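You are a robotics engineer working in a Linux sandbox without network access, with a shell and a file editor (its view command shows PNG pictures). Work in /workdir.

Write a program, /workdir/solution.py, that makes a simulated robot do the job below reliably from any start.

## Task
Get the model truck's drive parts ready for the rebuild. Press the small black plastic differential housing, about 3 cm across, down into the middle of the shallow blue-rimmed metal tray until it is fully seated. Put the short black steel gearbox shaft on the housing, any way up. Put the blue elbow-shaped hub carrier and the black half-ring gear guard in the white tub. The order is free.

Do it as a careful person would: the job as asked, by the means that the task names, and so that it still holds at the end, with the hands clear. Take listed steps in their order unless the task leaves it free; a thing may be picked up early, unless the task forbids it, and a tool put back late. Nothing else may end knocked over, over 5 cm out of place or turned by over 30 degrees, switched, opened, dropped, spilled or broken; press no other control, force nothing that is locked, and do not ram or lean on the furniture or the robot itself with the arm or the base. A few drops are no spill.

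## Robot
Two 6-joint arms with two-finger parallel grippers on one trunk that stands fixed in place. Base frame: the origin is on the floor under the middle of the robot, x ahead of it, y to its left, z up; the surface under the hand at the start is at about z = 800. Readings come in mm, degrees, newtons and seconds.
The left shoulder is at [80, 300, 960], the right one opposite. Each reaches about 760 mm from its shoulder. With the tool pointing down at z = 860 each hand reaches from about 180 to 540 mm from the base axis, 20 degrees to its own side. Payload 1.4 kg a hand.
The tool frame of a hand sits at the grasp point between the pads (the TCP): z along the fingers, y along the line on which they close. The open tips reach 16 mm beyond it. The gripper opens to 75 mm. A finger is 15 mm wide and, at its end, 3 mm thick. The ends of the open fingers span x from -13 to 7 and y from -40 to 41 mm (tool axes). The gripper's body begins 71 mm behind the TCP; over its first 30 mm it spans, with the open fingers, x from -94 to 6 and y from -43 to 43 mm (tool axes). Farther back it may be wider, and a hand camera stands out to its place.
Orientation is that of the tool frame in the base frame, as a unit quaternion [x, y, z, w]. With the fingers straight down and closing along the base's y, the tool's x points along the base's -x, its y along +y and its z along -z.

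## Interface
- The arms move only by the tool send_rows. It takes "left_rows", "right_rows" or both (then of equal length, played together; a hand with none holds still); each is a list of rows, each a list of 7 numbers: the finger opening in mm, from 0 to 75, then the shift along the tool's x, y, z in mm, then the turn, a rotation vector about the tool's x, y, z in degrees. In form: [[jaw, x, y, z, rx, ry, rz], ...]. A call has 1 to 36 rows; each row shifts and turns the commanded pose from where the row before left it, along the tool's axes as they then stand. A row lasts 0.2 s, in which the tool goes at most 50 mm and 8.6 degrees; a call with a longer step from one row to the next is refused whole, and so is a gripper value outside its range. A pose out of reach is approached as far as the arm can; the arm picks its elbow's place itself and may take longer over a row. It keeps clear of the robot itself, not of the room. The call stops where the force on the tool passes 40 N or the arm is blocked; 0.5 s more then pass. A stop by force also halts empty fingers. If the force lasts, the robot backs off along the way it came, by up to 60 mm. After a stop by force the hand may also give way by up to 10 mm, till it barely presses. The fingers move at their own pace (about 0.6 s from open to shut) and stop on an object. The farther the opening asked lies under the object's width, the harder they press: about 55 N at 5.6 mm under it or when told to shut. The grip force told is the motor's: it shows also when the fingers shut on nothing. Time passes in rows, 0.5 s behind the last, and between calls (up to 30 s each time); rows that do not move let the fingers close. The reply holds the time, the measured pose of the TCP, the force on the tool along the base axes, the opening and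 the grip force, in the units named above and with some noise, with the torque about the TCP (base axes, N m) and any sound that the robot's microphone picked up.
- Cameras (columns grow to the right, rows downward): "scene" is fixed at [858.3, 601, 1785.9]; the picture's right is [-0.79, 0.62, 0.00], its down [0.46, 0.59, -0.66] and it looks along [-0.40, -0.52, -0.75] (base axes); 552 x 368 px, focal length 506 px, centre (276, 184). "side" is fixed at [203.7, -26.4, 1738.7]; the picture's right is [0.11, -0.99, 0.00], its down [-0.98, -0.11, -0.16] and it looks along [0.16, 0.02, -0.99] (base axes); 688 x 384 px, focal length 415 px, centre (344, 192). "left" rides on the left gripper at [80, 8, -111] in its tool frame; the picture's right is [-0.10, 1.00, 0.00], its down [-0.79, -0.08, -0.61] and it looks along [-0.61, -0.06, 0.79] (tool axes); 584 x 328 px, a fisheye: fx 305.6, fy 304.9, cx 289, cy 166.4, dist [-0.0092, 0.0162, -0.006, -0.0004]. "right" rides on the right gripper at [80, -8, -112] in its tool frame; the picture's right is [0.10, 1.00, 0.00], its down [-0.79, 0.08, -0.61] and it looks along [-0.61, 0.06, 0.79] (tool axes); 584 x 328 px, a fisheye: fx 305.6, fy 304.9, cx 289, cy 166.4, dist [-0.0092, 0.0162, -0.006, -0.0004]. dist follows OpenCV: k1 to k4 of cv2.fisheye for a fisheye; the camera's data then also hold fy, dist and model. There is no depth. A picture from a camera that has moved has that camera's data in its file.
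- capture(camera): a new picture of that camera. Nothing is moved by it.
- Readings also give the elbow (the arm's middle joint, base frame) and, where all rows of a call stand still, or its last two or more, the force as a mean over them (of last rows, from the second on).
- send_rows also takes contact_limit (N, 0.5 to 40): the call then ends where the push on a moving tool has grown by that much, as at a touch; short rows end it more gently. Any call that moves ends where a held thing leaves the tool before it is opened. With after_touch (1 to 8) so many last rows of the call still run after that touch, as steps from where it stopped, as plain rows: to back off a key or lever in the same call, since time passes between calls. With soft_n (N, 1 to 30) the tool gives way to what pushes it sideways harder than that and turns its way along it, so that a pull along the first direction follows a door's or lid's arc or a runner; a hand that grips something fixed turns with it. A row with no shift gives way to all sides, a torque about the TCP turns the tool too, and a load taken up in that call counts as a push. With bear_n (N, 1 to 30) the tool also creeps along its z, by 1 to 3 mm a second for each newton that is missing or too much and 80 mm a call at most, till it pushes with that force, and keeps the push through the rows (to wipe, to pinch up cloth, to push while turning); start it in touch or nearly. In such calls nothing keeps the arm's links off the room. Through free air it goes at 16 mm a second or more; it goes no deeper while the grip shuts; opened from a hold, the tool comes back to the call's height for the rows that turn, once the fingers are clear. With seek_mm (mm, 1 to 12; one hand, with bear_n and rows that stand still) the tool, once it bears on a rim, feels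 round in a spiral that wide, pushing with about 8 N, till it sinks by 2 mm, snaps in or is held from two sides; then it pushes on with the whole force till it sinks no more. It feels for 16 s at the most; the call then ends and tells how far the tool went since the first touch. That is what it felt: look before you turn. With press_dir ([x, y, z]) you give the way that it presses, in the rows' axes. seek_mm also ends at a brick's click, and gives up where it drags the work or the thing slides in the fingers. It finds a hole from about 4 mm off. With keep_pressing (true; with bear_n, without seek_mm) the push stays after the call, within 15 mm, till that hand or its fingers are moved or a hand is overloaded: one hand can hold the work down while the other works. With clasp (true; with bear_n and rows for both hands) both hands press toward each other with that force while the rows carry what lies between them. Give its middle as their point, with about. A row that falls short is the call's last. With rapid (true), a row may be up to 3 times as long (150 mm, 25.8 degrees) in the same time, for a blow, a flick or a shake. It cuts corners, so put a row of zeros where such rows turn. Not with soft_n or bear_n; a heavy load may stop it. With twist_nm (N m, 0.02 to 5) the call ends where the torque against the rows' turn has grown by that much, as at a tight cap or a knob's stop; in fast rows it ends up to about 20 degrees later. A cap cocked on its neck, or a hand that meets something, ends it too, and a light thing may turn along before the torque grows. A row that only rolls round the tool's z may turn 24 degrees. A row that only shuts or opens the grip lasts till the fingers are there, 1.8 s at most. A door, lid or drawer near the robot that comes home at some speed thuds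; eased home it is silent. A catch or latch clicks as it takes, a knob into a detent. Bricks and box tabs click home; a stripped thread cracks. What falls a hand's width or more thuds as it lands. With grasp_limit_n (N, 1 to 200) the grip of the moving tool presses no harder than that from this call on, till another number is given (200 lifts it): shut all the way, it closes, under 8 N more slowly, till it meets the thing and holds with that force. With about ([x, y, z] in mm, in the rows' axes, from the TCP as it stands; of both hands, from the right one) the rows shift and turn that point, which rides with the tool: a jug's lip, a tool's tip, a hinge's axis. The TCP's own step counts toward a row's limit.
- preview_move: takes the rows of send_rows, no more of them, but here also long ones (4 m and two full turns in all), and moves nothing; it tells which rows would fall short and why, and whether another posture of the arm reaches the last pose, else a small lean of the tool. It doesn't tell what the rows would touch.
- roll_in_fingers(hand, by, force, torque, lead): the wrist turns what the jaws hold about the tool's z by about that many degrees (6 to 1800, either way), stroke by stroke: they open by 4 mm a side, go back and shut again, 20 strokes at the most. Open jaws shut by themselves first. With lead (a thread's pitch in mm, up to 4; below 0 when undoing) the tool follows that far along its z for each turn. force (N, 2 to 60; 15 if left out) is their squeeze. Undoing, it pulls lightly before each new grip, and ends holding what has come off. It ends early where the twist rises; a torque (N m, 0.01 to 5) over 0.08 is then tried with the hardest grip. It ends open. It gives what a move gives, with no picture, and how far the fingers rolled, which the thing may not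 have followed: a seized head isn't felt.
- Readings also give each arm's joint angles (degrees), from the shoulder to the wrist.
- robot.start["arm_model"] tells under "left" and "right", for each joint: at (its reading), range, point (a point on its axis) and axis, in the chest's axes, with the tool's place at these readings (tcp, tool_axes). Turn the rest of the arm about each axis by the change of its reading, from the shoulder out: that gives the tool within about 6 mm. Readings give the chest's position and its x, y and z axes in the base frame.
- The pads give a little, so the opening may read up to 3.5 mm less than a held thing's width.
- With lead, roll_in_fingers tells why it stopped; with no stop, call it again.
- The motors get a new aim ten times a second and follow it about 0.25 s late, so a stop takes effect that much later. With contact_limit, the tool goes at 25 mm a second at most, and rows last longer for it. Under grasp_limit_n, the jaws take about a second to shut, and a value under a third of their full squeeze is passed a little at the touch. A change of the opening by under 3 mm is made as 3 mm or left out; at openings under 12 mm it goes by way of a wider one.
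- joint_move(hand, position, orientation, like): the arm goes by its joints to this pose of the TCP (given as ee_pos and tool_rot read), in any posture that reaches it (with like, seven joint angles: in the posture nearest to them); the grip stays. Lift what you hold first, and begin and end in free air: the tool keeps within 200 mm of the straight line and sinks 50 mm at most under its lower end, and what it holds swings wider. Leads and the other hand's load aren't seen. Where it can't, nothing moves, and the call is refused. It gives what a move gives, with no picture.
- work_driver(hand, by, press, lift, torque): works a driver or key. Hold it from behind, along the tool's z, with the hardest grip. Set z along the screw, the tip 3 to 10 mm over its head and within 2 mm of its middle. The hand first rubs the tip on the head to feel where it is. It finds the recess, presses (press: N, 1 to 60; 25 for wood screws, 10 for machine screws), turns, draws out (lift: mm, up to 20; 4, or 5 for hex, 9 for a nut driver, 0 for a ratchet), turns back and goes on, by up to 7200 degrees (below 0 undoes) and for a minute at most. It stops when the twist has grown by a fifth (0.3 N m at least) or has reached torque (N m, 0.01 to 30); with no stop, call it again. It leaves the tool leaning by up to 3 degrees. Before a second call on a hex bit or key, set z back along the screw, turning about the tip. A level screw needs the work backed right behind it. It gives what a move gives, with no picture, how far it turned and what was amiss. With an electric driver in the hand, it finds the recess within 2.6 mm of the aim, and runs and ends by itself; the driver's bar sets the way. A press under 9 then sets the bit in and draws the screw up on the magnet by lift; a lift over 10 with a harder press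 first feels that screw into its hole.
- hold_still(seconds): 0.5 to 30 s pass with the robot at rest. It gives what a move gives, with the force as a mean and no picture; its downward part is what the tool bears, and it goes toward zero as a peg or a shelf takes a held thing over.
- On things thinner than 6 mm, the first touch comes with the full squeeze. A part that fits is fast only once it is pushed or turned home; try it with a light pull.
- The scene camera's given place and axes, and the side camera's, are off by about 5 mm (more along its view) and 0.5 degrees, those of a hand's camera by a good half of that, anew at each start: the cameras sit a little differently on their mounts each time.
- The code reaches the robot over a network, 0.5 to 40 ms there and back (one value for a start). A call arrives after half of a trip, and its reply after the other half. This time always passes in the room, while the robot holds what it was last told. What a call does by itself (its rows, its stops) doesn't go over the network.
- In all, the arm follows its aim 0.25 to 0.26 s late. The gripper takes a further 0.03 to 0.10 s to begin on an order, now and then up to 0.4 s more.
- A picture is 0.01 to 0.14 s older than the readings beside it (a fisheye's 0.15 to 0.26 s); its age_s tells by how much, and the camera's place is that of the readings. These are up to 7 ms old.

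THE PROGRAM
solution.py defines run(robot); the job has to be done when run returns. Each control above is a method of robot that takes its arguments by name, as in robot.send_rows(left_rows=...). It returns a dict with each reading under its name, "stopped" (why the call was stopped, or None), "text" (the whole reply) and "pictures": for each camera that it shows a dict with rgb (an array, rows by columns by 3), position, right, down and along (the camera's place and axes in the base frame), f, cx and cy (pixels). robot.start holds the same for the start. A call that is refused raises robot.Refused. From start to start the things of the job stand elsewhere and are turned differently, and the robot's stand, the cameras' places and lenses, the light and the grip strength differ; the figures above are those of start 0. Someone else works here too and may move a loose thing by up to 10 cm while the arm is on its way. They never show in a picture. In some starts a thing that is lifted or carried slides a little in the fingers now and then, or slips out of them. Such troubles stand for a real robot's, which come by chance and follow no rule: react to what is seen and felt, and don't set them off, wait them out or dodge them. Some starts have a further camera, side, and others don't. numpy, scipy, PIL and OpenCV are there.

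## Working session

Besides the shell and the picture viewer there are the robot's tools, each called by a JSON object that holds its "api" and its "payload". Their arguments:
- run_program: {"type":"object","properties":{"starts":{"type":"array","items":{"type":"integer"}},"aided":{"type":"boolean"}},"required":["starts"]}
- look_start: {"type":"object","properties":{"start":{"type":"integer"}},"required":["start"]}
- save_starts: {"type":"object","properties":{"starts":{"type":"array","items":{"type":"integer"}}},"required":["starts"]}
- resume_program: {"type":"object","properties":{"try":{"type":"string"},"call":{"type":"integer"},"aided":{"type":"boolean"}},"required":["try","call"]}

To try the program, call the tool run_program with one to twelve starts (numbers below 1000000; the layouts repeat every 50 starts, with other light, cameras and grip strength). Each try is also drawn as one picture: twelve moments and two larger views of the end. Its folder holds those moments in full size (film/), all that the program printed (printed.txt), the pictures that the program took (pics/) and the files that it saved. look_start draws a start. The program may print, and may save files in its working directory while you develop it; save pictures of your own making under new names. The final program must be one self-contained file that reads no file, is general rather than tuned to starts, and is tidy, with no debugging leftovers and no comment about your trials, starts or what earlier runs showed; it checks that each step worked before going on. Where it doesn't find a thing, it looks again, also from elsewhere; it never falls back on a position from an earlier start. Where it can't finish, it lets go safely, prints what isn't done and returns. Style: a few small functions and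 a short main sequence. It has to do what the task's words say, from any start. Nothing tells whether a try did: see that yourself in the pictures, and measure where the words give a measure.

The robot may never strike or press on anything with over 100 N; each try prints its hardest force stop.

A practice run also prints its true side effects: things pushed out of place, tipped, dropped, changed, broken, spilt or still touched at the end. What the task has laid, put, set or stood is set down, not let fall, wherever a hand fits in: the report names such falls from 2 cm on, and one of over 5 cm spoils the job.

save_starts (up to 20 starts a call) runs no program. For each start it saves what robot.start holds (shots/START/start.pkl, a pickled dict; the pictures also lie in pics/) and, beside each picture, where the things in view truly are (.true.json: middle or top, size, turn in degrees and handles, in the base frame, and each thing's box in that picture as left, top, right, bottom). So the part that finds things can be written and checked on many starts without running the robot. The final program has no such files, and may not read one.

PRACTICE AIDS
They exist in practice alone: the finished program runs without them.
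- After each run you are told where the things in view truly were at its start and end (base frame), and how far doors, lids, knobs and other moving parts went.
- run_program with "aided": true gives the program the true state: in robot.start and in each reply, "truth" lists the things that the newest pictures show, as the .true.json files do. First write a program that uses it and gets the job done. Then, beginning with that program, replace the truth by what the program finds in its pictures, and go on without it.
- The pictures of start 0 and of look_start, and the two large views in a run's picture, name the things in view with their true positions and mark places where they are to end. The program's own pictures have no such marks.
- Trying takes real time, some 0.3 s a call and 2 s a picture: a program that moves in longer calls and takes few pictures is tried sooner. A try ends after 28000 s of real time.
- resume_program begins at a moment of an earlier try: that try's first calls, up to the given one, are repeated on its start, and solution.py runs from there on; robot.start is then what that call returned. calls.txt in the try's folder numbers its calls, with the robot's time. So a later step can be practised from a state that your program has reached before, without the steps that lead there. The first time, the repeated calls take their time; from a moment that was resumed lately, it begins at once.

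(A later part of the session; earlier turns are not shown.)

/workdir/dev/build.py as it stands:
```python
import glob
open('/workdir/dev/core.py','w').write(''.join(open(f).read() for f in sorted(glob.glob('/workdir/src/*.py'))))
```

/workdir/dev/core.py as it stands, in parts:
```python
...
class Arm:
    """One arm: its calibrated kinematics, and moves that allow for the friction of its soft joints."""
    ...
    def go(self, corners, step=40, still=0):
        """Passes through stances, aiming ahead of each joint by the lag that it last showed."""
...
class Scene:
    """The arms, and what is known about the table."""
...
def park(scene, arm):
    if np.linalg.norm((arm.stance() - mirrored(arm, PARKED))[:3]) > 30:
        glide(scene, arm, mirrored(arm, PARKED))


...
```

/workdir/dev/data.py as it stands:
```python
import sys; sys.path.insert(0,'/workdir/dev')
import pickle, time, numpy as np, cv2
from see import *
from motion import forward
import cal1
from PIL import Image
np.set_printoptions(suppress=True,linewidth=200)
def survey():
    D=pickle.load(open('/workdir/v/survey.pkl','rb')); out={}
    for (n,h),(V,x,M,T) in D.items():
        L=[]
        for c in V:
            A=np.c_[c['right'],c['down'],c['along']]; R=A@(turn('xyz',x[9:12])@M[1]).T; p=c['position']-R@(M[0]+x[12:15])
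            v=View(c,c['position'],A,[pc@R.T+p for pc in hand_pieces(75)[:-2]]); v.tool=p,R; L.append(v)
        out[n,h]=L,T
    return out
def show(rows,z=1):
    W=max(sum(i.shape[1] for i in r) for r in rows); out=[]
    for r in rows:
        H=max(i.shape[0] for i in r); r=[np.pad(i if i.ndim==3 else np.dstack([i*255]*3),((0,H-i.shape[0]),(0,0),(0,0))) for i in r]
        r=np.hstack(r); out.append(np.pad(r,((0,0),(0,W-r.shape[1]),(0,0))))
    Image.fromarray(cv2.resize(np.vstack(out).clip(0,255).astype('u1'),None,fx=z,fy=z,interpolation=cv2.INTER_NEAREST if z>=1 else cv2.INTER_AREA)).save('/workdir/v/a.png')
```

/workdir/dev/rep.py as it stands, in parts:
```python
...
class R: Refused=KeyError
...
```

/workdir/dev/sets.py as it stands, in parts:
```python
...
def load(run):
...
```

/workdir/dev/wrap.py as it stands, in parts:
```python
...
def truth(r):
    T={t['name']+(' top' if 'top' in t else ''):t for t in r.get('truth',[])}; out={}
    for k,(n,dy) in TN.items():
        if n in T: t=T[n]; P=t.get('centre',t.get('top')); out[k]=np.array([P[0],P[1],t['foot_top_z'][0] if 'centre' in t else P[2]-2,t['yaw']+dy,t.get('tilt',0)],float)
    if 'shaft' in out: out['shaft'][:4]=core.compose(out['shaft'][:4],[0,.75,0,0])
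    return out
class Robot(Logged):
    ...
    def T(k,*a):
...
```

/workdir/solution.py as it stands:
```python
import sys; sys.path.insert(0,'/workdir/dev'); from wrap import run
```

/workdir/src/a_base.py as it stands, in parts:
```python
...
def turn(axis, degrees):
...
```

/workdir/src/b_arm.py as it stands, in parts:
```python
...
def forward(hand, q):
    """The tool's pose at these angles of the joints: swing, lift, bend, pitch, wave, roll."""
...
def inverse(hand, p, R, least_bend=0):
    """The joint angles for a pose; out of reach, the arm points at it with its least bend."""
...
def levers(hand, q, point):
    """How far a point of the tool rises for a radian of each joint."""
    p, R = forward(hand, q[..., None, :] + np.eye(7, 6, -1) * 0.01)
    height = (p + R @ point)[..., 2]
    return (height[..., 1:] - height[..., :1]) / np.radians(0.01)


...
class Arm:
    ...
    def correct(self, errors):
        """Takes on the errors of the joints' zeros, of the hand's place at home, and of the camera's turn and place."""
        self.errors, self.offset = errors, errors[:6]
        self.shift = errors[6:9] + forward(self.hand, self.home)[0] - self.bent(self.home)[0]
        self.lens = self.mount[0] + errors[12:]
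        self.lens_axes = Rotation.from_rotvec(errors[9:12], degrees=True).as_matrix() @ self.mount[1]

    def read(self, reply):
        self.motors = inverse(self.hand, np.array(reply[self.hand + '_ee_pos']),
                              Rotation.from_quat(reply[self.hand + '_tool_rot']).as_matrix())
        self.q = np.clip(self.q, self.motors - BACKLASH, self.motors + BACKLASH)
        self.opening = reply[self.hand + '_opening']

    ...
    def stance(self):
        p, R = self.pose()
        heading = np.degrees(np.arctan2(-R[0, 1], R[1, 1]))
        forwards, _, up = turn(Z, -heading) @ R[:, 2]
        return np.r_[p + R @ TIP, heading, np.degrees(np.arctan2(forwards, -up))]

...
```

```bash
cd /workdir; grep -v -e 'refit .* s 0.[12]' -e ' land' runs/030_start2/trace.txt | cut -c1-200 | head -40; echo; sed -n '/PLAN housing/,$p' runs/030_start9/trace.txt | cut -c1-200 | head -50
```

```text
c50 p23 search guard 0.23 [562.6 177.8 800.   96.5] err [-4.4  0.8  0.  -0.5] tilt 0
c50 p23 survey tub [17.6 71.4] tray [-0.7  0.2] carrier [-0.9  1.2] guard [-1.7  0.6] housing [-1.4  0.4] shaft [-1.3 -0.9]
c50 p23 PLAN guard 3.1 left [-15.1  -5.7  13.  270.    4. ] 27 tub [ 6. 18.  6. 40.]
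c54 p24  refit guard s 0.31 err [-3.3  0.9  0.  -0.8] tilt 0
c59 p25  gripped 4.0 [-0.3 -3. ] [ 2.5 -1.5  0.   0.2] tilt 1
c61 p26  lifted 4.0 [ 2.1 -1.  -1.8  0.2] tilt 1
c63 p27  refit tub s 0.47 err [ 9.9 12.6  0.   0. ] tilt 0
the tub is not where it was
c68 p29 search tub 0.25 [ 474.2 -166.6  800.    15.5] err [-0.8 -0.6  0.   0. ] tilt 0
c68 p29 PLAN guard 4.2 left [-15.1  -5.4  10.  -90.    4. ] 27 None [380.   0. 800. 120.]
c73 p29  placed 4.0 [ 2.3 -1.1 -2.6 -0.1] tilt 1
c75 p29  released guard rel [ 74.2 174.7   0.   67. ] tilt 0.0
c75 p29 PLAN guard 0.5 right [-15.1  -5.7  13.  270.    4. ] 10 tub [-18.  12.   6. 100.]
c84 p31  gripped 2.8 [-0.3  1.4] [ 1.6 -1.3  0.  -3.8] tilt 0
c86 p32  lifted 2.8 [ 0.8 -0.6 -1.1 -4. ] tilt 1
c93 p34  placed 2.8 [ 0.8 -0.9  0.3 -3.7] tilt 0
c96 p34  released guard rel [-6.  20.7  4.  53. ] tilt 0.0
c103 p36   in tub guard 4285.0146
c103 p36 PLAN carrier inf left [-3.  1.  8.  0. 31.] 0 tub [-24. -12.  18.   0.]
the carrier cannot be brought to the tub
c103 p36 PLAN carrier inf left [-3.  1.  8.  0. 31.] 0 tub [-24. -12.  18.   0.]
the carrier cannot be brought to the tub
c103 p36 PLAN carrier inf left [-3.  1.  8.  0. 31.] 0 tub [-24. -12.  18.   0.]
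the carrier cannot be brought to the tub
c103 p36 PLAN carrier inf left [-3.  1.  8.  0. 31.] 0 tub [-24. -12.  18.   0.]
the carrier cannot be brought to the tub
c103 p36 PLAN carrier inf left [-3.  1.  8.  0. 31.] 0 tub [-24. -12.  18.   0.]
the carrier cannot be brought to the tub
c103 p36 PLAN carrier inf left [-3.  1.  8.  0. 31.] 0 tub [-24. -12.  18.   0.]
the carrier cannot be brought to the tub
c103 p36 PLAN carrier inf left [-3.  1.  8.  0. 31.] 0 tub [-24. -12.  18.   0.]
the carrier cannot be brought to the tub
c103 p36 PLAN housing 2.9 left [  0.    1.5   5.  180.   14.3] 20 tray [ 0.  0.  2. 70.]
c114 p40  gripped 14.2 [ 0.2 -0.4] [1.6 2.1 0.  1.6] tilt 1
c116 p41  lifted 14.0 [ 1.8  1.2 -0.6  1.7] tilt 2
c126 p45  placed 14.0 [ 2.  -1.   1.   1.7] tilt 1
c128 p45  pressed 17 [2.0, -0.4, 18.5]
c131 p45  released housing rel [-0.2 -1.4  2.  73. ] tilt 0.0
c137 p47 PLAN shaft 11.5 left [-8.   0.   5.   0.   8.8] 10 housing [  4.   -0.5  12.5 180. ]
c149 p51  gripped 8.5 [1.3 2. ] [0.5 2.3 0.  0.2] tilt 2

c103 p37 PLAN housing 3.6 left [ 0.   1.5  5.   0.  14.3] 34 tray [  0.   0.   2. 270.]
c106 p38  refit housing s 0.12 err [-0.5  2.1  0.   0.4] tilt 0
c108 p39  refit housing s 0.15 err [-0.6  1.7  0.   0.6] tilt 0
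c110 p40  refit housing s 0.14 err [-1.2  0.8  0.   0.4] tilt 0
c112 p41  refit housing s 0.12 err [-1.5  0.3  0.   0.4] tilt 0
c113 p41  land [ 0.7 -0.9  0.4]
c114 p41  gripped 14.0 [1.9 0.8] [ 2.3 -0.5 -1.   1.6] tilt 3
c116 p42  lifted 13.3 [ 1.2  0.4 -5.4  1.6] tilt 12
c119 p43  refit tray s 0.11 err [ 1.3 -0.2  0.  -0.5] tilt 0
c121 p44  refit tray s 0.12 err [ 1.7 -0.1  0.  -0.2] tilt 0
c123 p45  refit tray s 0.13 err [ 2.4 -0.8  0.  -0.2] tilt 0
c125 p46  refit tray s 0.16 err [ 1.9 -1.1  0.  -0. ] tilt 0
c126 p46  land [-0.6 -0.4  2.3]
c127 p46  land [ 2.8 -1.6  3.3]
c129 p46  land [ 4.8 -2.1  1.9]
c131 p46  land [-0.6 -0.3  1.5]
c131 p46  placed 13.3 [ 0.1 -0.7 -2.5  1. ] tilt 11
c133 p46  pressed 7 [3.9, -2.4, 10.0]
c136 p46  released housing rel [ -2.2  -0.3   2.  -87. ] tilt 0.0
c142 p48  refit tray s 0.12 err [ 0.9 -0.8  0.  -0.9] tilt 0
c142 p48  refit housing s 0.28 err [-1.2 -0.2  0.   3.6] tilt 0
c142 p48 PLAN housing 6.3 left [ 0.   1.5  5.   0.  14.3] 34 tray [  0.   0.   2. 270.]
c146 p49  refit tray s 0.12 err [ 2.2 -0.7  0.  -0.5] tilt 0
c148 p50  refit tray s 0.13 err [ 2.3 -0.6  0.  -0.6] tilt 0
c150 p51  refit tray s 0.16 err [ 2.6 -0.7  0.  -0.7] tilt 0
c152 p52  refit tray s 0.20 err [ 3.2 -1.1  0.  -0.9] tilt 0
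c153 p52  land [1.3 0.6 0.9]
c154 p52  gripped 13.3 [3.7 6.8] [0.  0.4 3.  2.2] tilt 9
c156 p53  lifted 13.3 [-0.4  0.1  0.9  2.1] tilt 10
c159 p54  refit tray s 0.15 err [13.  -6.4  0.  -0.3] tilt 0
the tray is not where it was
c164 p56 search tray 0.25 None 
  ! 165 stopped in row 4 (left hand): the held thing left the tool; the commanded pose is now the measured one heard: thud, thud stopped in row 4 (left hand): the held thing left the tool; the command
right arm: stopped in row 4 (left hand): the held thing left the tool; the commanded pose is now the measured one
left arm: the housing has slipped out
c176 p59 search tray 0.16 [626.4  31.3 800.   56. ] err [-1.6  0.3  0.  -0. ] tilt 0
c176 p59 search housing 0.30 None 
c188 p65 search housing 0.30 None 
c201 p71 search housing 0.30 None 
c213 p77 search housing 0.30 None 
c226 p83 search housing 0.30 None 
cannot see the housing
c231 p85 search housing 0.30 None 
c243 p91 search housing 0.30 None 
c256 p97 search housing 0.30 None 
c268 p103 search housing 0.30 None 
c281 p109 search housing 0.30 None 
cannot see the housing
c286 p111 search housing 0.30 None 
c298 p117 search housing 0.30 None 
```

```bash
cd /workdir; cat > dev/seq.py <<'E'
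import sys; sys.path.insert(0,'/workdir/dev')
from rep import *
run,h,a0,a1=sys.argv[1],sys.argv[2],int(sys.argv[3]),int(sys.argv[4]); names=sys.argv[5:]
L=pickle.load(open(f'/workdir/runs/{run}/log.pkl','rb')); r=R(); r.start=L[0][2]; a=Arm(r,h)
a.correct([k['errors'] for n,k,_ in L if n=='note' and k['kind']=='cal'][-1][h=='right']); i=0
for n,k,rep in L[1:]:
    if n=='note': continue
    i+=1
    if n=='send_rows':
        a.read(rep)
        if a0<=i<=a1: print(i,'t%.0f'%rep['t'],[(x[0],len(k[x])) for x in k if 'rows' in x],a.stance(),'F',rep[h+'_force'],'o',rep[h+'_opening'],rep[h+'_gripper_force'],*[truth(rep).get(x) for x in names])
E
python dev/seq.py 030_start9 left 112 166 housing tray
```

```text
Traceback (most recent call last):
  File "/workdir/dev/seq.py", line 5, in <module>
    a.correct([k['errors'] for n,k,_ in L if n=='note' and k['kind']=='cal'][-1][h=='right']); i=0
    ~~~~~~~~~^^^^^^^^^^^^^^^^^^^^^^^^^^^^^^^^^^^^^^^^^^^^^^^^^^^^^^^^^^^^^^^^^^^^^^^^^^^^^^^^
  File "/workdir/dev/core.py", line 201, in correct
    self.shift = errors[6:9] + forward(self.hand, self.home)[0] - self.bent(self.home)[0]
                 ~~~~~~~~~~~~^~~~~~~~~~~~~~~~~~~~~~~~~~~~~~~~~~
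ValueError: operands could not be broadcast together with shapes (0,2,15) (3,) 
```

```bash
cd /workdir; sed -i "s/\[-1\]\[h=='right'\]/[-1][int(h=='right')]/" dev/seq.py; python dev/seq.py 030_start9 left 112 166 housing tray
```

```text
113 t228 [('l', 14)] [408.1  58.9 805.4   4.3  33.9] F [0.0, -0.7, 0.4] o 30.4 0.0 [409.  58. 800.   4.   0.] [624.  33. 800.  58.   0.]
114 t230 [('l', 3)] [409.4  57.  805.8   4.4  34.2] F [-1.1, 1.3, 2.0] o 14.0 9.2 [410.  55. 799.   6.   3.] [624.  33. 800.  58.   0.]
115 t232 [('l', 5)] [409.5  58.1 834.2   4.4  33.9] F [3.2, -0.8, -3.5] o 13.3 14.7 [409.  57. 823.   6.  12.] [624.  33. 800.  58.   0.]
117 t235 [('l', 13)] [609.   39.3 895.4 -32.   34.6] F [-12.5, 4.9, -2.5] o 13.3 14.5 [607.  39. 886. -31.  12.] [624.  33. 800.  58.   0.]
118 t236 [('l', 4)] [613.7  38.5 874.8 -32.   33.4] F [-7.9, 3.7, -1.5] o 13.3 14.9 [610.  38. 865. -31.  12.] [624.  33. 800.  58.   0.]
120 t240 [('l', 13)] [636.5  31.2 842.  -32.5  35.7] F [-9.5, 3.2, 0.1] o 13.3 14.6 [632.  31. 832. -31.  12.] [624.  33. 800.  58.   0.]
122 t242 [('l', 10)] [626.2  35.3 818.6 -32.3  33.6] F [7.4, -2.2, 0.0] o 13.3 14.4 [623.  36. 808. -31.  12.] [624.  33. 800.  58.   0.]
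124 t244 [('l', 5)] [624.2  33.  813.3 -32.4  33.2] F [-9.7, 4.0, 0.3] o 13.3 14.8 [621.  33. 804. -31.  12.] [624.  33. 800.  58.   0.]
126 t247 [('l', 13)] [627.7  31.8 809.1 -31.9  33.5] F [-8.7, 4.5, 0.9] o 13.3 14.8 [625.  32. 800. -31.  12.] [624.  33. 800.  58.   0.]
127 t248 [('l', 4)] [631.1  30.6 810.1 -31.9  34.4] F [7.2, -3.6, 1.5] o 13.3 14.3 [627.  31. 800. -31.  12.] [624.  33. 800.  58.   0.]
128 t250 [('l', 5)] [623.7  33.7 810.6 -32.4  33. ] F [6.3, -3.7, -0.6] o 13.3 14.3 [621.  34. 800. -31.  12.] [623.  33. 800.  58.   0.]
129 t252 [('l', 10)] [633.1  30.1 808.7 -31.9  35.4] F [11.0, -5.7, 1.3] o 13.3 14.8 [630.  30. 800. -31.  12.] [626.  32. 800.  58.   0.]
130 t254 [('l', 6)] [631.1  30.6 827.1 -32.   35.1] F [-5.9, 2.9, -1.5] o 13.3 15.5 [628.  31. 817. -31.  12.] [627.  32. 800.  58.   0.]
131 t262 [('l', 35)] [627.7  31.9 808.3 -32.   34.1] F [-1.4, 0.9, 0.7] o 13.3 14.4 [625.  31. 800. -31.  11.] [627.  32. 800.  57.   0.]
132 t263 [('l', 4)] [628.9  31.4 808.2 -32.   34.4] F [7.0, -3.7, 3.9] o 13.3 14.8 [626.  31. 800. -31.  11.] [627.  32. 800.  57.   0.]
133 t265 [('l', 8)] [627.6  31.1 804.3 -32.   34.4] F [3.9, -2.4, 10.0] o 13.3 14.4 [626.  31. 800. -31.  11.] [627.  32. 800.  57.   0.]
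134 t267 [('l', 5)] [628.6  31.6 807.8 -32.1  35. ] F [-0.8, -0.2, 3.4] o 13.3 15.6 [626.  31. 800. -31.  11.] [627.  32. 800.  57.   0.]
135 t268 [('l', 3)] [627.   32.2 805.5 -32.1  34.6] F [2.3, -0.3, 2.9] o 22.0 0.1 [626.  30. 802. -30.   0.] [627.  32. 800.  57.   0.]
136 t270 [('l', 9)] [631.4  29.8 836.7 -32.2  35.8] F [-7.1, 3.2, -0.5] o 22.0 0.0 [626.  30. 802. -30.   0.] [627.  32. 800.  57.   0.]
137 t272 [('l', 7)] [562.4  61.1 895.3 -25.7  24.3] F [3.0, -1.1, -1.0] o 22.0 0.0 [626.  30. 802. -30.   0.] [627.  32. 800.  57.   0.]
138 t274 [('l', 3)] [561.3  61.4 896.3 -25.8  24.2] F [-2.1, 1.5, -1.7] o 74.9 0.0 [626.  30. 802. -30.   0.] [627.  32. 800.  57.   0.]
140 t278 [('l', 18)] [289.1 388.7 939.6  20.3  -0.2] F [3.5, 1.0, 0.5] o 74.9 0.0 [626.  30. 802. -30.   0.] [627.  32. 800.  57.   0.]
141 t283 [('r', 20)] [289.  388.6 939.5  20.3  -0.2] F [3.7, 1.1, 1.4] o 74.9 0.1 [626.  30. 802. -30.   0.] [627.  32. 800.  57.   0.]
143 t287 [('r', 20)] [288.8 388.6 939.6  20.3  -0.3] F [2.4, 0.2, 0.8] o 74.9 0.0 [626.  30. 802. -30.   0.] [627.  32. 800.  57.   0.]
144 t292 [('l', 19)] [607.3  40.3 883.5 -26.4  32.8] F [-9.3, 6.0, -2.2] o 31.1 0.1 [626.  30. 802. -30.   0.] [627.  32. 800.  57.   0.]
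145 t293 [('l', 3)] [615.2  35.8 877.7 -26.8  33.9] F [-8.5, 4.7, -1.2] o 31.1 0.0 [626.  30. 802. -30.   0.] [627.  32. 800.  57.   0.]
147 t296 [('l', 13)] [624.1  32.5 838.3 -26.   33.5] F [-7.6, 4.0, 0.2] o 31.1 0.0 [626.  30. 802. -30.   0.] [627.  32. 800.  57.   0.]
149 t298 [('l', 7)] [626.4  31.5 822.  -26.2  33.5] F [-2.3, 0.4, 2.7] o 31.1 0.4 [626.  30. 802. -30.   0.] [627.  32. 800.  57.   0.]
151 t300 [('l', 5)] [624.6  33.3 808.3 -26.2  33.2] F [6.5, -2.9, 0.1] o 31.1 0.1 [626.  30. 802. -30.   0.] [627.  32. 800.  57.   0.]
153 t302 [('l', 7)] [629.1  31.3 807.9 -26.3  34.5] F [-10.5, 5.0, -0.3] o 31.1 0.0 [626.  30. 802. -30.   0.] [627.  32. 800.  57.   0.]
154 t304 [('l', 3)] [631.8  30.4 813.8 -26.2  35. ] F [-7.4, 2.5, 1.2] o 13.3 11.8 [628.  31. 805. -24.   9.] [628.  31. 800.  56.   0.]
155 t306 [('l', 5)] [638.2  27.5 856.9 -26.1  37.2] F [-2.5, 0.7, -2.2] o 13.3 12.4 [634.  28. 846. -24.  10.] [628.  31. 800.  56.   0.]
157 t308 [('l', 6)] [616.8  39.  895.2 -33.8  33.7] F [-6.1, 2.0, -3.3] o 13.3 12.5 [610.  40. 883. -31.   9.] [628.  31. 800.  56.   0.]
158 t309 [('l', 3)] [624.9  34.3 883.3 -33.8  34.4] F [-9.8, 4.3, -2.1] o 13.3 12.1 [616.  37. 872. -31.   9.] [628.  31. 800.  56.   0.]
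160 t311 [('l', 7)] [557.8  67.7 893.5 -25.1  22.7] F [11.9, -4.9, 2.5] o 13.3 12.1 [561.  64. 894. -22.  13.] [628.  31. 800.  56.   0.]
162 t315 [('l', 18)] [288.7 389.5 941.8  20.3   1.1] F [3.8, 0.7, 0.0] o 13.3 12.0 [286. 386. 921.  31.  34.] [628.  31. 800.  56.   0.]
163 t320 [('r', 20)] [288.5 389.5 941.7  20.3   1.1] F [3.2, 0.9, 0.4] o 13.3 11.1 [286. 386. 921.  31.  34.] [628.  31. 800.  56.   0.]
165 t322 [('r', 18)] [288.4 389.1 941.3  20.2   1.1] F [-0.8, -1.0, 0.1] o 0.0 6.1 [-725.  257.   16. -186.  167.] [628.  31. 800.  56.   0.]
166 t323 [('r', 4)] [288.4 389.1 941.3  20.2   1.1] F [0.2, 0.4, 0.8] o 0.0 5.7 [-891.  468.    0.  112.    0.] [628.  31. 800.  56.   0.]
```

```bash
cd /workdir; cat > dev/fric.py <<'E'
import sys; sys.path.insert(0,'/workdir/dev')
from rep import *
def series(run,h):
    """per call: number, joint aims per row (with the start), reading, rows, stop"""
    L=pickle.load(open(f'/workdir/runs/{run}/log.pkl','rb')); r=R(); r.start=L[0][2]; a=Arm(r,h); p,Rm=forward(h,a.aim); q0=a.motors; out=[]; i=0
    for n,k,rep in L[1:]:
        if n=='note': continue
        i+=1
        if n!='send_rows': continue
        a.read(rep); A=[inverse(h,p,Rm)]
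        for row in k.get(h+'_rows',[]):
            p=p+Rm@row[1:4]; Rm=Rm@Rotation.from_rotvec(row[4:],degrees=True).as_matrix(); A.append(inverse(h,p,Rm))
        if rep['stopped'] or 'out of reach' in rep['text']: break
        out.append(dict(i=i,t=rep['t'],A=np.array(A),q=a.motors,ja=np.array(rep[h+'_joint angles']),F=rep[h+'_force'],o=rep[h+'_opening'],z=forward(h,a.motors)[0][2]))
    return q0,out
if __name__=='__main__':
    np.set_printoptions(precision=2)
    q0,S=series(sys.argv[1],sys.argv[2]); last=q0
    for s in S:
        if int(sys.argv[3])<=s['i']<=int(sys.argv[4]): print(s['i'],len(s['A'])-1,'q',s['q'].round(1),'dq',s['q']-last,'lag',s['A'][-1]-s['q'])
        last=s['q']
E
python dev/fric.py 030_start9 left 117 162 | cut -c1-170
```

```text
117 13 q [-26.   36.1  31.8  53.5  -2.4   8.8] dq [ 17.86 -31.59 -65.64  22.96 -28.31  47.59] lag [ 0.29 -1.25 -1.21  0.7  -0.45  0.3 ]
118 4 q [-25.8  32.5  29.3  53.7  -2.4   9. ] dq [ 0.14 -3.57 -2.5   0.16 -0.04  0.16] lag [ 0.33 -1.89 -2.62  0.89 -0.48  0.34]
120 13 q [-25.4  26.4  25.9  48.5  -2.9   9.7] dq [ 0.42 -6.14 -3.35 -5.11 -0.48  0.72] lag [ 0.13 -0.96 -0.25 -0.52 -0.46  0.21]
122 10 q [-25.9  27.1  31.8  45.5  -2.4   9.6] dq [-0.48  0.76  5.91 -3.02  0.45 -0.14] lag [-0.27  0.31 -1.34  0.62  0.29 -0.4 ]
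124 5 q [-26.   26.5  31.7  45.5  -2.8   9.2] dq [-0.15 -0.6  -0.12 -0.05 -0.37 -0.35] lag [-0.13 -1.28 -1.34  0.59 -0.25 -0.41]
126 13 q [-25.9  25.4  30.6  45.1  -2.5   8.8] dq [ 0.09 -1.13 -1.09 -0.41  0.28 -0.4 ] lag [-0.22 -0.7   0.36 -1.08  0.3  -0.15]
127 4 q [-26.   25.4  30.6  44.1  -2.4   8.9] dq [-0.08 -0.03  0.03 -0.92  0.13  0.06] lag [-0.14  0.87  2.08 -1.84  0.18  0.36]
128 5 q [-25.9  26.3  31.8  45.4  -2.7   9.3] dq [ 0.16  0.94  1.15  1.25 -0.3   0.44] lag [-0.3   0.87  1.3   0.58 -0.02  0.05]
129 10 q [-26.   26.2  33.   41.5  -2.3   9. ] dq [-0.16 -0.13  1.22 -3.88  0.41 -0.31] lag [-0.14 -0.95  0.65  0.04  0.09 -0.1 ]
130 6 q [-26.1  27.1  30.5  45.4  -2.3   9. ] dq [-0.05  0.94 -2.54  3.85 -0.04  0.03] lag [-0.1   0.05 -0.79  0.32 -0.17 -0.13]
131 35 q [-26.1  26.4  32.9  43.2  -2.5   9. ] dq [ 0.01 -0.77  2.39 -2.19 -0.13 -0.02] lag [-0.11 -1.33  0.08  0.31 -0.16 -0.11]
132 4 q [-26.1  26.3  32.8  42.9  -2.4   9. ] dq [ 0.   -0.1  -0.08 -0.29  0.06 -0.06] lag [-0.11 -1.37  0.56  0.06 -0.22 -0.05]
133 8 q [-26.1  26.5  34.2  41.7  -2.6   8.9] dq [-0.03  0.24  1.37 -1.17 -0.2  -0.1 ] lag [-0.08 -4.79  1.11  5.87  0.18  0.05]
134 5 q [-26.1  27.2  35.   41.   -2.4   9.1] dq [ 0.    0.74  0.87 -0.69  0.23  0.27] lag [-0.08 -2.35 -1.69  1.92 -0.25 -0.21]
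135 3 q [-26.1  27.2  35.4  41.   -2.4   9.1] dq [-0.01  0.01  0.39 -0.03 -0.03 -0.05] lag [-0.08 -2.36 -2.08  1.95 -0.22 -0.16]
136 9 q [-25.8  28.3  30.9  45.4  -2.5   9.2] dq [ 0.27  1.08 -4.51  4.38 -0.09  0.09] lag [ 0.2  -0.24  0.29 -0.19 -0.28 -0.25]
137 7 q [-27.2  38.7  33.3  64.9   1.7   2.7] dq [-1.37 10.4   2.36 19.58  4.17 -6.47] lag [-0.15  0.66 -0.1   0.39  0.03 -0.33]
138 3 q [-27.2  39.   33.4  65.2   1.6   2.8] dq [-0.02  0.22  0.13  0.2  -0.04  0.08] lag [-0.13  0.45 -0.23  0.19  0.07 -0.41]
140 18 q [21.7 90.6 97.3 77.9  0.5  5.2] dq [48.95 51.66 63.88 12.75 -1.16  2.4 ] lag [ 0.21  0.58  0.36  0.33 -0.07  0.33]
141 0 q [21.7 90.6 97.3 77.9  0.5  5.2] dq [-0.01  0.03  0.05 -0.02  0.   -0.01] lag [ 0.22  0.55  0.31  0.35 -0.07  0.34]
143 0 q [21.7 90.6 97.3 78.   0.5  5.2] dq [-0.   -0.07 -0.06  0.11  0.03  0.01] lag [ 0.23  0.62  0.37  0.24 -0.1   0.33]
144 19 q [-27.   34.1  30.   55.    1.6   3.7] dq [-48.72 -56.48 -67.25 -22.99   1.05  -1.49] lag [-0.08 -0.37  0.32 -0.33 -0.4   0.27]
145 3 q [-26.6  32.5  28.8  53.4   1.    4. ] dq [ 0.36 -1.61 -1.26 -1.55 -0.5   0.32] lag [ 0.22 -0.94 -0.59  0.34 -0.23 -0.05]
147 13 q [-26.6  27.8  28.6  49.3   1.4   3.4] dq [ 0.05 -4.67 -0.14 -4.11  0.37 -0.62] lag [ 0.23 -1.32 -0.85 -0.28 -0.02 -0.3 ]
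149 7 q [-26.5  26.4  29.7  46.9   1.2   3.5] dq [ 0.07 -1.36  1.05 -2.43 -0.19  0.12] lag [ 0.16 -0.67  1.15 -0.89 -0.11  0.22]
151 5 q [-26.4  26.5  32.8  44.1   1.2   3.7] dq [ 0.06  0.06  3.13 -2.79 -0.    0.14] lag [ 0.1   0.79 -0.11 -0.17 -0.11  0.15]
153 7 q [-26.4  26.5  33.4  42.3   1.2   3.7] dq [ 0.03 -0.03  0.55 -1.84 -0.02  0.04] lag [ 0.07 -1.13 -1.69  0.77 -0.15  0.17]
154 3 q [-26.4  26.3  31.9  43.1   1.3   3.7] dq [ 0.01 -0.13 -1.41  0.81  0.11 -0.03] lag [ 0.06 -1.   -0.28 -0.04 -0.26  0.2 ]
155 5 q [-26.5  27.9  26.   48.3   1.4   3.7] dq [-0.05  1.51 -5.91  5.17  0.1   0.  ] lag [ 0.11  0.16 -0.91  0.5  -0.33  0.2 ]
157 6 q [-25.5  30.6  21.1  59.7  -3.4  10.9] dq [ 0.95  2.75 -4.98 11.48 -4.82  7.19] lag [ 0.25 -0.21 -2.09  1.03 -0.59  0.07]
158 3 q [-25.4  27.8  18.6  58.7  -3.8  10.7] dq [ 0.06 -2.83 -2.45 -1.06 -0.39 -0.14] lag [ 0.18 -0.79 -1.47  0.88 -0.46 -0.25]
160 7 q [-26.7  38.9  33.6  66.3   1.5   2.5] dq [-1.27 11.09 14.97  7.66  5.28 -8.23] lag [-0.28  1.36  0.64 -0.42  0.09 -0.28]
162 18 q [21.9 91.9 97.9 77.3  0.5  5.4] dq [48.64 53.05 64.27 10.99 -1.01  2.88] lag [ 0.08 -0.04 -0.13  0.07 -0.22  0.16]
```

```bash
cd /workdir; cat > dev/exp_ring.py <<'E'
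import sys; sys.path.insert(0,'/workdir/dev')
import wrap as W, pickle, time
from core import *
def main(robot):
    sc=Scene(robot); a=sc.arms[0]; park(sc,sc.arms[1]); np.set_printoptions(precision=2)
    def sample(tag,n=14):
        Q=[a.motors-a.aim]; T=[]
        for i in range(n):
            time.sleep(.13); r=robot.r.capture(camera='left'); c=r['pictures']['left']; R=np.transpose([c[k] for k in('right','down','along')])@a.mount[1].T
            Q.append(inverse('left',c['position']-R@a.mount[0],R)-a.aim); T.append(r.get('t',c.get('t')))
        print(tag,'aim',a.aim.round(1),T[:3]); print(np.array(Q)[:,1:4].T)
    for x in (600,650):
        s=np.array([x,40,880,-28,34.]); a.go([s+[-40,20,30,0,-8]],still=2); a.go([s],still=2); sample('fast')
        a.go([s-[0,0,20,0,0]],step=3.75,still=1); sample('down20')
        a.go([s-[0,0,30,0,0]],step=1.25,still=1); sample('down10')
        a.go([s-[0,0,20,0,0]],step=2.5); sample('up10')
def run(robot): W.run(robot,main)
E
echo "import sys; sys.path.insert(0,'/workdir/dev'); from exp_ring import run" > solution.py; python -c "import solution"
```

```text
(no output)
```

{"api": "run_program", "payload": {"starts": [9], "aided": true}}

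```text
start 9: the program ran to its end; ended at 44 s after 123 calls; force stops 0; side effects: none; picture: runs/031_start9/film.png
truly, at the start (base frame, mm): differential housing middle [409.0, 58.0, 806.0], turned 49.0 degrees; blue parts tray top [624.0, 33.0, 802.0], turned 58.0 degrees; gearbox shaft middle [421.0, -85.0, 805.0], turned -177.0 degrees; blue hub carrier middle [286.0, -82.0, 808.0], turned -21.0 degrees; screw tub middle [521.0, -105.0, 834.0], turned -91.0 degrees; gear guard middle [517.0, 50.0, 810.0], turned -84.0 degrees; 8 mm socket screw middle [565.0, 324.0, 804.0], turned -90.0 degrees; swollen battery pack middle [575.0, -300.0, 815.0], turned -85.0 degrees; front right wheel hub middle [567.0, 409.0, 854.0], turned to 0.0 degrees (shut 0.0, open 360.0); wire offcut middle [580.0, 265.0, 804.0], turned -90.0 degrees; outer pack socket middle [626.0, 308.0, 806.0], turned -16.0 degrees; wire offcut middle [620.0, 246.0, 804.0], turned -90.0 degrees; black battery lead middle [643.0, 386.0, 852.0]; red battery lead middle [649.0, 384.0, 853.0]; slanted shim middle [675.0, 360.0, 804.0], turned -108.0 degrees; wide wedge shim middle [681.0, 343.0, 804.0], turned -90.0 degrees
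truly, at the end (base frame, mm): differential housing middle [409.0, 58.0, 806.0], turned 49.0 degrees; blue parts tray top [624.0, 33.0, 802.0], turned 58.0 degrees; gearbox shaft middle [421.0, -85.0, 805.0], turned -177.0 degrees; blue hub carrier middle [286.0, -82.0, 808.0], turned -21.0 degrees; screw tub middle [521.0, -105.0, 834.0], turned -91.0 degrees; gear guard middle [517.0, 50.0, 810.0], turned -84.0 degrees; blue parts tray middle [620.0, 33.0, 806.0], turned 78.0 degrees; nut driver middle [700.0, 30.0, 815.0], turned 86.0 degrees; battery pack middle [765.0, 80.0, 812.0], turned -89.0 degrees; wire offcut middle [620.0, 246.0, 804.0], turned -90.0 degrees; 16 mm socket screw middle [697.0, 261.0, 804.0], turned -90.0 degrees; battery pack middle [820.0, 80.0, 812.0], turned -92.0 degrees; heat-shrink sleeve middle [754.0, 246.0, 805.0], turned -86.0 degrees; outer pack socket middle [626.0, 308.0, 806.0], turned -16.0 degrees; battery pack middle [800.0, -80.0, 812.0], turned -86.0 degrees; hex key middle [685.0, -160.0, 802.0], turned -80.0 degrees
truly, parts that move: front right wheel hub turns from 0 (shut) to 360 (open) degrees: 0 at the start, 0 to 0 on the way, 0 at the end
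```

```bash
cd /workdir; cat runs/031_start9/trace.txt
```

```text
fast aim [-25.8  32.2  29.4  58.3  -1.8   1.8] [None, None, None]
[[-0.23 -0.35 -0.35 -0.36 -0.36 -0.36 -0.36 -0.36 -0.36 -0.36 -0.35 -0.35 -0.35 -0.35 -0.35]
 [-1.67 -1.79 -1.79 -1.79 -1.79 -1.79 -1.79 -1.79 -1.79 -1.79 -1.79 -1.79 -1.79 -1.79 -1.79]
 [ 0.8   0.88  0.88  0.88  0.88  0.88  0.88  0.88  0.88  0.88  0.88  0.88  0.88  0.88  0.88]]
down20 aim [-25.8  33.4  35.4  53.3  -1.2   1.8] [None, None, None]
[[-0.93 -1.03 -1.03 -1.03 -1.03 -1.03 -1.02 -1.02 -1.04 -1.04 -1.04 -1.04 -1.04 -1.04 -1.  ]
 [-0.02 -0.14 -0.14 -0.14 -0.14 -0.14 -0.13 -0.13 -0.16 -0.16 -0.16 -0.16 -0.16 -0.16 -0.12]
 [ 0.27  0.32  0.32  0.32  0.32  0.32  0.31  0.31  0.33  0.33  0.33  0.33  0.33  0.33  0.32]]
down10 aim [-25.8  33.5  35.6  51.7  -1.2   1.8] [None, None, None]
[[-0.33 -0.49 -0.49 -0.48 -0.48 -0.48 -0.48 -0.48 -0.48 -0.48 -0.48 -0.48 -0.49 -0.49 -0.49]
 [ 0.7   0.5   0.5   0.51  0.51  0.51  0.51  0.51  0.51  0.51  0.51  0.51  0.5   0.49  0.48]
 [-0.22 -0.16 -0.16 -0.16 -0.16 -0.17 -0.17 -0.17 -0.17 -0.17 -0.17 -0.17 -0.16 -0.16 -0.14]]
up10 aim [-25.2  33.   32.8  54.3  -1.4   1.8] [None, None, None]
[[ 0.49  0.45  0.45  0.45  0.45  0.45  0.45  0.45  0.46  0.46  0.43  0.43  0.42  0.42  0.42]
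 [ 0.05  0.05  0.05  0.05  0.05  0.05  0.05  0.03  0.04  0.04 -0.02 -0.02 -0.02 -0.02 -0.02]
 [-0.21 -0.24 -0.25 -0.25 -0.25 -0.25 -0.25 -0.22 -0.24 -0.24 -0.21 -0.21 -0.2  -0.2  -0.2 ]]
fast aim [-22.8  22.4  11.   66.3  -3.1   3.6] [None, None, None]
[[ 1.38  0.28 -0.64 -0.59  0.17  0.55  0.62  0.62  0.61  0.6   0.6   0.59  0.58  0.58  0.57]
 [ 4.09  5.37  5.42  5.61  4.44  4.24  4.43  4.43  4.4   4.39  4.39  4.37  4.36  4.36  4.34]
 [-0.08 -0.05  0.34  0.53  0.02 -0.4  -0.46 -0.46 -0.45 -0.44 -0.44 -0.42 -0.42 -0.41 -0.41]]
down20 aim [-23.7  19.5   9.4  64.1  -2.7   4.2] [None, None, None]
[[ 3.16  3.05  3.06  3.06  3.06  3.07  3.07  3.05  3.06  3.06  3.06  2.44  2.47  2.48  1.78]
 [ 7.18  7.    7.03  7.04  7.03  7.06  7.06  7.    7.02  7.02  7.03  5.98  6.04  6.03  6.34]
 [-0.77 -0.69 -0.7  -0.71 -0.71 -0.72 -0.72 -0.7  -0.71 -0.71 -0.72 -0.5  -0.56 -0.55 -0.61]]
down10 aim [-23.1  17.4   9.4  63.8  -2.8   3.6] [None, None, None]
[[ 3.08  2.91  2.91  2.91  2.92  2.92  2.93  2.93  2.93  2.86  2.87  2.87  2.88  2.88  2.88]
 [ 7.39  7.12  7.12  7.12  7.13  7.13  7.16  7.16  7.16  7.02  7.04  7.04  7.05  7.05  7.06]
 [-1.37 -1.25 -1.26 -1.26 -1.26 -1.27 -1.29 -1.29 -1.29 -1.22 -1.23 -1.23 -1.23 -1.24 -1.24]]
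up10 aim [-22.9  18.8   9.4  65.4  -2.9   4. ] [None, None, None]
[[ 3.1   2.86  2.75  2.77  2.77  2.77  2.72  2.73  2.74  2.74  2.74  2.74  2.74  2.74  2.76]
 [ 7.14  6.67  6.16  6.18  6.18  6.18  6.1   6.1   6.14  6.14  6.14  6.13  6.13  6.13  6.16]
 [-1.03 -0.56 -0.49 -0.5  -0.51 -0.51 -0.46 -0.47 -0.49 -0.49 -0.49 -0.48 -0.48 -0.48 -0.5 ]]
calls 11 pics 0 t 41.1 real 134
```

```bash
cd /workdir; cat > dev/fric2.py <<'E'
from fric import *
import glob,os
np.set_printoptions(precision=2)
D={}
for run in sorted(os.path.basename(p) for g in ('022_*','027_*','030_*') for p in glob.glob('/workdir/runs/'+g)):
    for h in SIDE:
        q0,S=series(run,h); D[run,h]=q0,[s for s in S if len(s['A'])>1]
pickle.dump(D,open('/workdir/v/fric.pkl','wb'))
for k,(q0,S) in D.items():
    X=[];Y=[];last=q0
    for s in S:
        A=s['A']; d=A[-1]-A[max(0,len(A)-6)]; ok=(np.abs(d)>3)&(np.sign(d)==np.sign(A[-1]-A[max(0,len(A)-4)]))&(s['q'][2]>45)&(s['z']>860)
        X.append(np.where(ok,np.sign(d),0)); Y.append(A[-1]-s['q'])
    X,Y=np.array(X),np.array(Y); o=''
    for j in range(6):
        u,d=Y[X[:,j]>0,j],Y[X[:,j]<0,j]
        o+=' | %5.2f %4.2f s%.2f'%((u.mean()+d.mean())/2,(u.mean()-d.mean())/2,np.r_[u-u.mean(),d-d.mean()].std()) if len(u) and len(d) else ' |                 '
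    print(k[0][1:3],k[0][9:].ljust(2),k[1][0],o)
E
cd dev; python fric2.py
```

```text
22 0  l  |                  |                  |                  |                  |                  |                 
22 0  r  |                  |                  |                  |  0.70 0.16 s0.20 |                  |                 
22 1  l  |                  |                  |                  |                  |                  |                 
22 1  r  |                  |  0.12 0.84 s0.00 |                  | -0.14 0.09 s0.15 |                  |                 
22 3  l  |                  |                  |                  |                  |                  |                 
22 3  r  |                  |  0.44 0.82 s0.00 |                  |                  |                  |                 
22 4  l  |                  |                  |                  |                  |                  |                 
22 4  r  |                  | -0.11 0.68 s0.15 |                  |  0.36 0.31 s0.04 |                  |                 
27 0  l  |                  |                  |                  |                  |                  |                 
27 0  r  |                  |                  |                  |                  |                  |                 
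27 1  l  |                  |                  |                  |                  |                  |                 
27 1  r  |                  |                  |                  |                  |                  |                 
30 10 l  |                  |                  |                  |                  |                  |                 
30 10 r  |                  |                  |                  |                  |                  |                 
30 2  l  |                  |                  |                  |                  |                  |                 
30 2  r  |                  |                  | -0.44 0.45 s0.18 |  0.12 0.18 s0.16 |                  |                 
30 3  l  |                  |                  |                  |                  |                  |                 
30 3  r  |                  |                  |  0.37 0.09 s0.12 | -0.64 -0.01 s0.06 |                  |                 
30 4  l  |                  |                  |                  |                  |                  |                 
30 4  r  |                  |                  |  0.15 0.31 s0.34 | -0.37 0.30 s0.30 |                  | -0.15 0.41 s0.00
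30 6  l  |                  |                  |                  |                  |                  |                 
30 6  r  |                  |                  |                  |                  |                  |                 
30 7  l  |                  |                  |                  |                  |                  |                 
30 7  r  |                  |                  |  0.19 0.50 s0.40 | -0.23 0.58 s0.29 |                  |                 
30 8  l  |                  |                  |                  |                  |                  |                 
30 8  r  |                  |                  | -0.03 0.35 s0.06 | -0.19 0.37 s0.08 |                  |                 
30 9  l  |                  |                  |                  |                  |                  |                 
30 9  r  |                  |                  | -0.36 0.08 s0.00 |  0.19 0.13 s0.00 |                  |                 
```

```bash
cd /workdir/dev; cat > fric3.py <<'E'
from fric import *
np.set_printoptions(precision=2)
D=pickle.load(open('/workdir/v/fric.pkl','rb'))
def prep(h,q0,S):
    P=[forward(h,s['A']) for s in S]; return P
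def simulate(h,q0,S,P,v,smooth):
    p0,R0=forward(h,q0); dR=Rotation.from_rotvec(v[3:6],degrees=True).as_matrix(); f=v[6:12]; out=[]; q=q0
    n=np.cumsum([0]+[len(p) for p,R in P]); AA=inverse(h,(np.vstack([p for p,R in P])-p0)@dR.T+p0+v[:3],dR@np.vstack([R for p,R in P]))
    AA=AA+levers(h,AA,HAND_WEIGHT_AT)*np.r_[0,v[12:15],0,0]/1000
    for k,s in enumerate(S):
        for a in AA[n[k]+1:n[k+1]]: q=np.clip(q,a-f,a+f)
        out.append(q); q=s['q']
    return np.array(out)
def tip(h,q): p,R=forward(h,q); return p+R@TIP
for (run,h),(q0,S) in list(D.items())[8:]:
    P=prep(h,q0,S); Q=np.array([s['q'] for s in S]); ok=np.array([s['z']>822 and s['q'][2]>18 for s in S])
    def res(v): return np.r_[((simulate(h,q0,S,P,v,0)-Q)[ok]/[.1,.15,.25,.2,.15,.15]).ravel()]
    v0=np.r_[np.zeros(6),FRICTION,0,0,0]; r=least_squares(res,v0,loss='soft_l1',diff_step=None,x_scale=np.r_[1,1,1,.1,.1,.1,[.05]*6,.3,.3,.3],max_nfev=12); v=r.x
    e=(simulate(h,q0,S,P,v,0)-Q)[ok]; c=np.linalg.norm(tip(h,Q[ok]+e)-tip(h,Q[ok]),axis=1)
    p0,R0=forward(h,q0); dR=Rotation.from_rotvec(v[3:6],degrees=True)
    print(run[1:3],run[9:].ljust(2),h[0],'T0',(p0+v[:3]).round(1),(dR*Rotation.from_matrix(R0@turn(Y,180))).as_rotvec(degrees=True),'f',v[6:12],'g',v[12:],'sd',1.48*np.median(np.abs(e),0),'tip',np.percentile(c,[50,90]).round(1),flush=True)
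E
timeout 550 python fric3.py | cut -c1-230
```

```text
27 0  l T0 [397.4 297.  886.1] [-0.39 -0.35 -0.5 ] f [0.19 0.68 0.46 0.37 0.3  0.32] g [-0.22 -0.53  1.38] sd [0.07 0.24 0.37 0.2  0.08 0.17] tip [1.6 2.4]
27 0  r T0 [ 400.5 -298.9  885.6] [-0.36 -0.63  0.73] f [0.16 0.68 0.48 0.41 0.24 0.33] g [ 0.01 -0.64 -0.99] sd [0.07 0.27 0.25 0.27 0.18 0.12] tip [1.5 4.8]
27 1  l T0 [396.6 300.6 884.8] [-0.27  0.   -0.1 ] f [0.14 0.77 0.35 0.31 0.23 0.28] g [-0.36 -0.37  0.7 ] sd [0.11 0.34 0.45 0.36 0.2  0.16] tip [1.9 3.8]
27 1  r T0 [ 397.5 -298.7  883.7] [-0.34 -0.13  0.65] f [-0.59  0.69  0.51  0.39  0.26  0.2 ] g [-0.06  0.76 -3.66] sd [0.15 0.41 0.55 0.45 0.13 0.14] tip [2.7 6. ]
30 10 l T0 [397.8 299.5 885.8] [ 0.27 -0.3  -0.55] f [0.19 0.73 0.45 0.34 0.33 0.33] g [-0.43 -0.08 -1.64] sd [0.07 0.27 0.28 0.28 0.18 0.13] tip [1.2 3.1]
30 10 r T0 [ 399.2 -299.9  884.6] [-0.3  -0.41  0.62] f [0.2  0.7  0.43 0.34 0.28 0.26] g [-0.27 -0.27  3.73] sd [0.06 0.26 0.34 0.3  0.15 0.12] tip [1.5 2.9]
30 2  l T0 [398.3 300.2 885.5] [ 0.45 -0.29 -0.44] f [0.17 0.77 0.57 0.28 0.35 0.26] g [-0.68 -0.49 -0.29] sd [0.09 0.37 0.64 0.45 0.14 0.13] tip [2.2 3.7]
30 2  r T0 [ 397.5 -297.3  883.7] [ 0.21 -0.09  0.56] f [0.14 0.65 0.46 0.32 0.24 0.29] g [ 0.08 -0.56  2.33] sd [0.08 0.19 0.2  0.22 0.15 0.21] tip [1.1 2.1]
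30 3  l T0 [398.5 300.  884.9] [ 0.24 -0.27 -0.55] f [0.19 0.67 0.47 0.37 0.18 0.19] g [-0.03 -0.11 -5.1 ] sd [0.09 0.27 0.33 0.31 0.1  0.19] tip [1.4 3.4]
30 3  r T0 [ 398.2 -299.6  884.3] [-0.36 -0.17  0.59] f [0.17 0.73 0.46 0.36 0.36 0.24] g [-0.14  0.09 -4.88] sd [0.11 0.22 0.39 0.26 0.17 0.15] tip [1.8 4.6]
30 4  l T0 [399.6 302.4 885.1] [ 0.21 -0.51 -0.12] f [0.22 0.72 0.58 0.45 0.28 0.24] g [-0.31 -1.02  3.8 ] sd [0.1  0.28 0.45 0.41 0.16 0.14] tip [1.8 4.7]
30 4  r T0 [ 398.6 -303.3  884.2] [-0.62 -0.37  0.13] f [0.17 0.66 0.4  0.32 0.28 0.29] g [-0.27  1.   -2.71] sd [0.12 0.31 0.42 0.51 0.14 0.14] tip [2.4 4.3]
30 6  l T0 [399.6 296.1 890.1] [-0.7   0.55 -0.93] f [0.2  0.74 0.48 0.35 0.28 0.18] g [ 0.13 -1.43  1.46] sd [0.09 0.33 0.48 0.38 0.15 0.21] tip [1.8 4.4]
30 6  r T0 [ 392.9 -299.8  882.7] [-0.57  1.07  0.49] f [0.23 0.65 0.45 0.38 0.25 0.28] g [ 0.59 -0.24 -3.4 ] sd [0.08 0.29 0.44 0.31 0.16 0.2 ] tip [1.7 3.4]
30 7  l T0 [396.2 297.9 887.1] [-0.35  0.19 -0.5 ] f [0.25 0.7  0.45 0.26 0.27 0.31] g [ 0.22 -0.71 -0.27] sd [0.1  0.26 0.31 0.34 0.16 0.12] tip [1.7 2.6]
30 7  r T0 [ 398.3 -298.5  884.4] [-0.35 -0.14  0.6 ] f [0.19 0.73 0.35 0.38 0.33 0.29] g [-0.35 -0.89  1.21] sd [0.11 0.16 0.35 0.2  0.14 0.18] tip [1.4 2.5]
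30 8  l T0 [397.5 301.4 886.3] [ 0.03 -0.03 -0.26] f [0.13 0.64 0.46 0.26 0.32 0.39] g [ 0.56 -0.84  0.95] sd [0.13 0.26 0.2  0.13 0.14 0.15] tip [1.1 2.2]
30 8  r T0 [ 394.8 -300.6  885.2] [0.35 0.63 0.1 ] f [0.2  0.67 0.26 0.18 0.39 0.27] g [ 0.13 -0.67 -0.44] sd [0.07 0.17 0.44 0.29 0.22 0.21] tip [2.  4.4]
30 9  l T0 [397.1 301.7 886. ] [-0.48 -0.36  0.09] f [0.2  0.69 0.46 0.21 0.3  0.27] g [ 0.05  0.68 -1.13] sd [0.08 0.32 0.55 0.46 0.17 0.15] tip [2.5 8.5]
30 9  r T0 [ 395.8 -300.7  882.9] [-0.48 -0.06  0.59] f [0.18 0.72 0.38 0.23 0.25 0.34] g [-0.77  2.12 -7.37] sd [0.1  0.27 0.43 0.29 0.13 0.18] tip [1.9 4.1]
```

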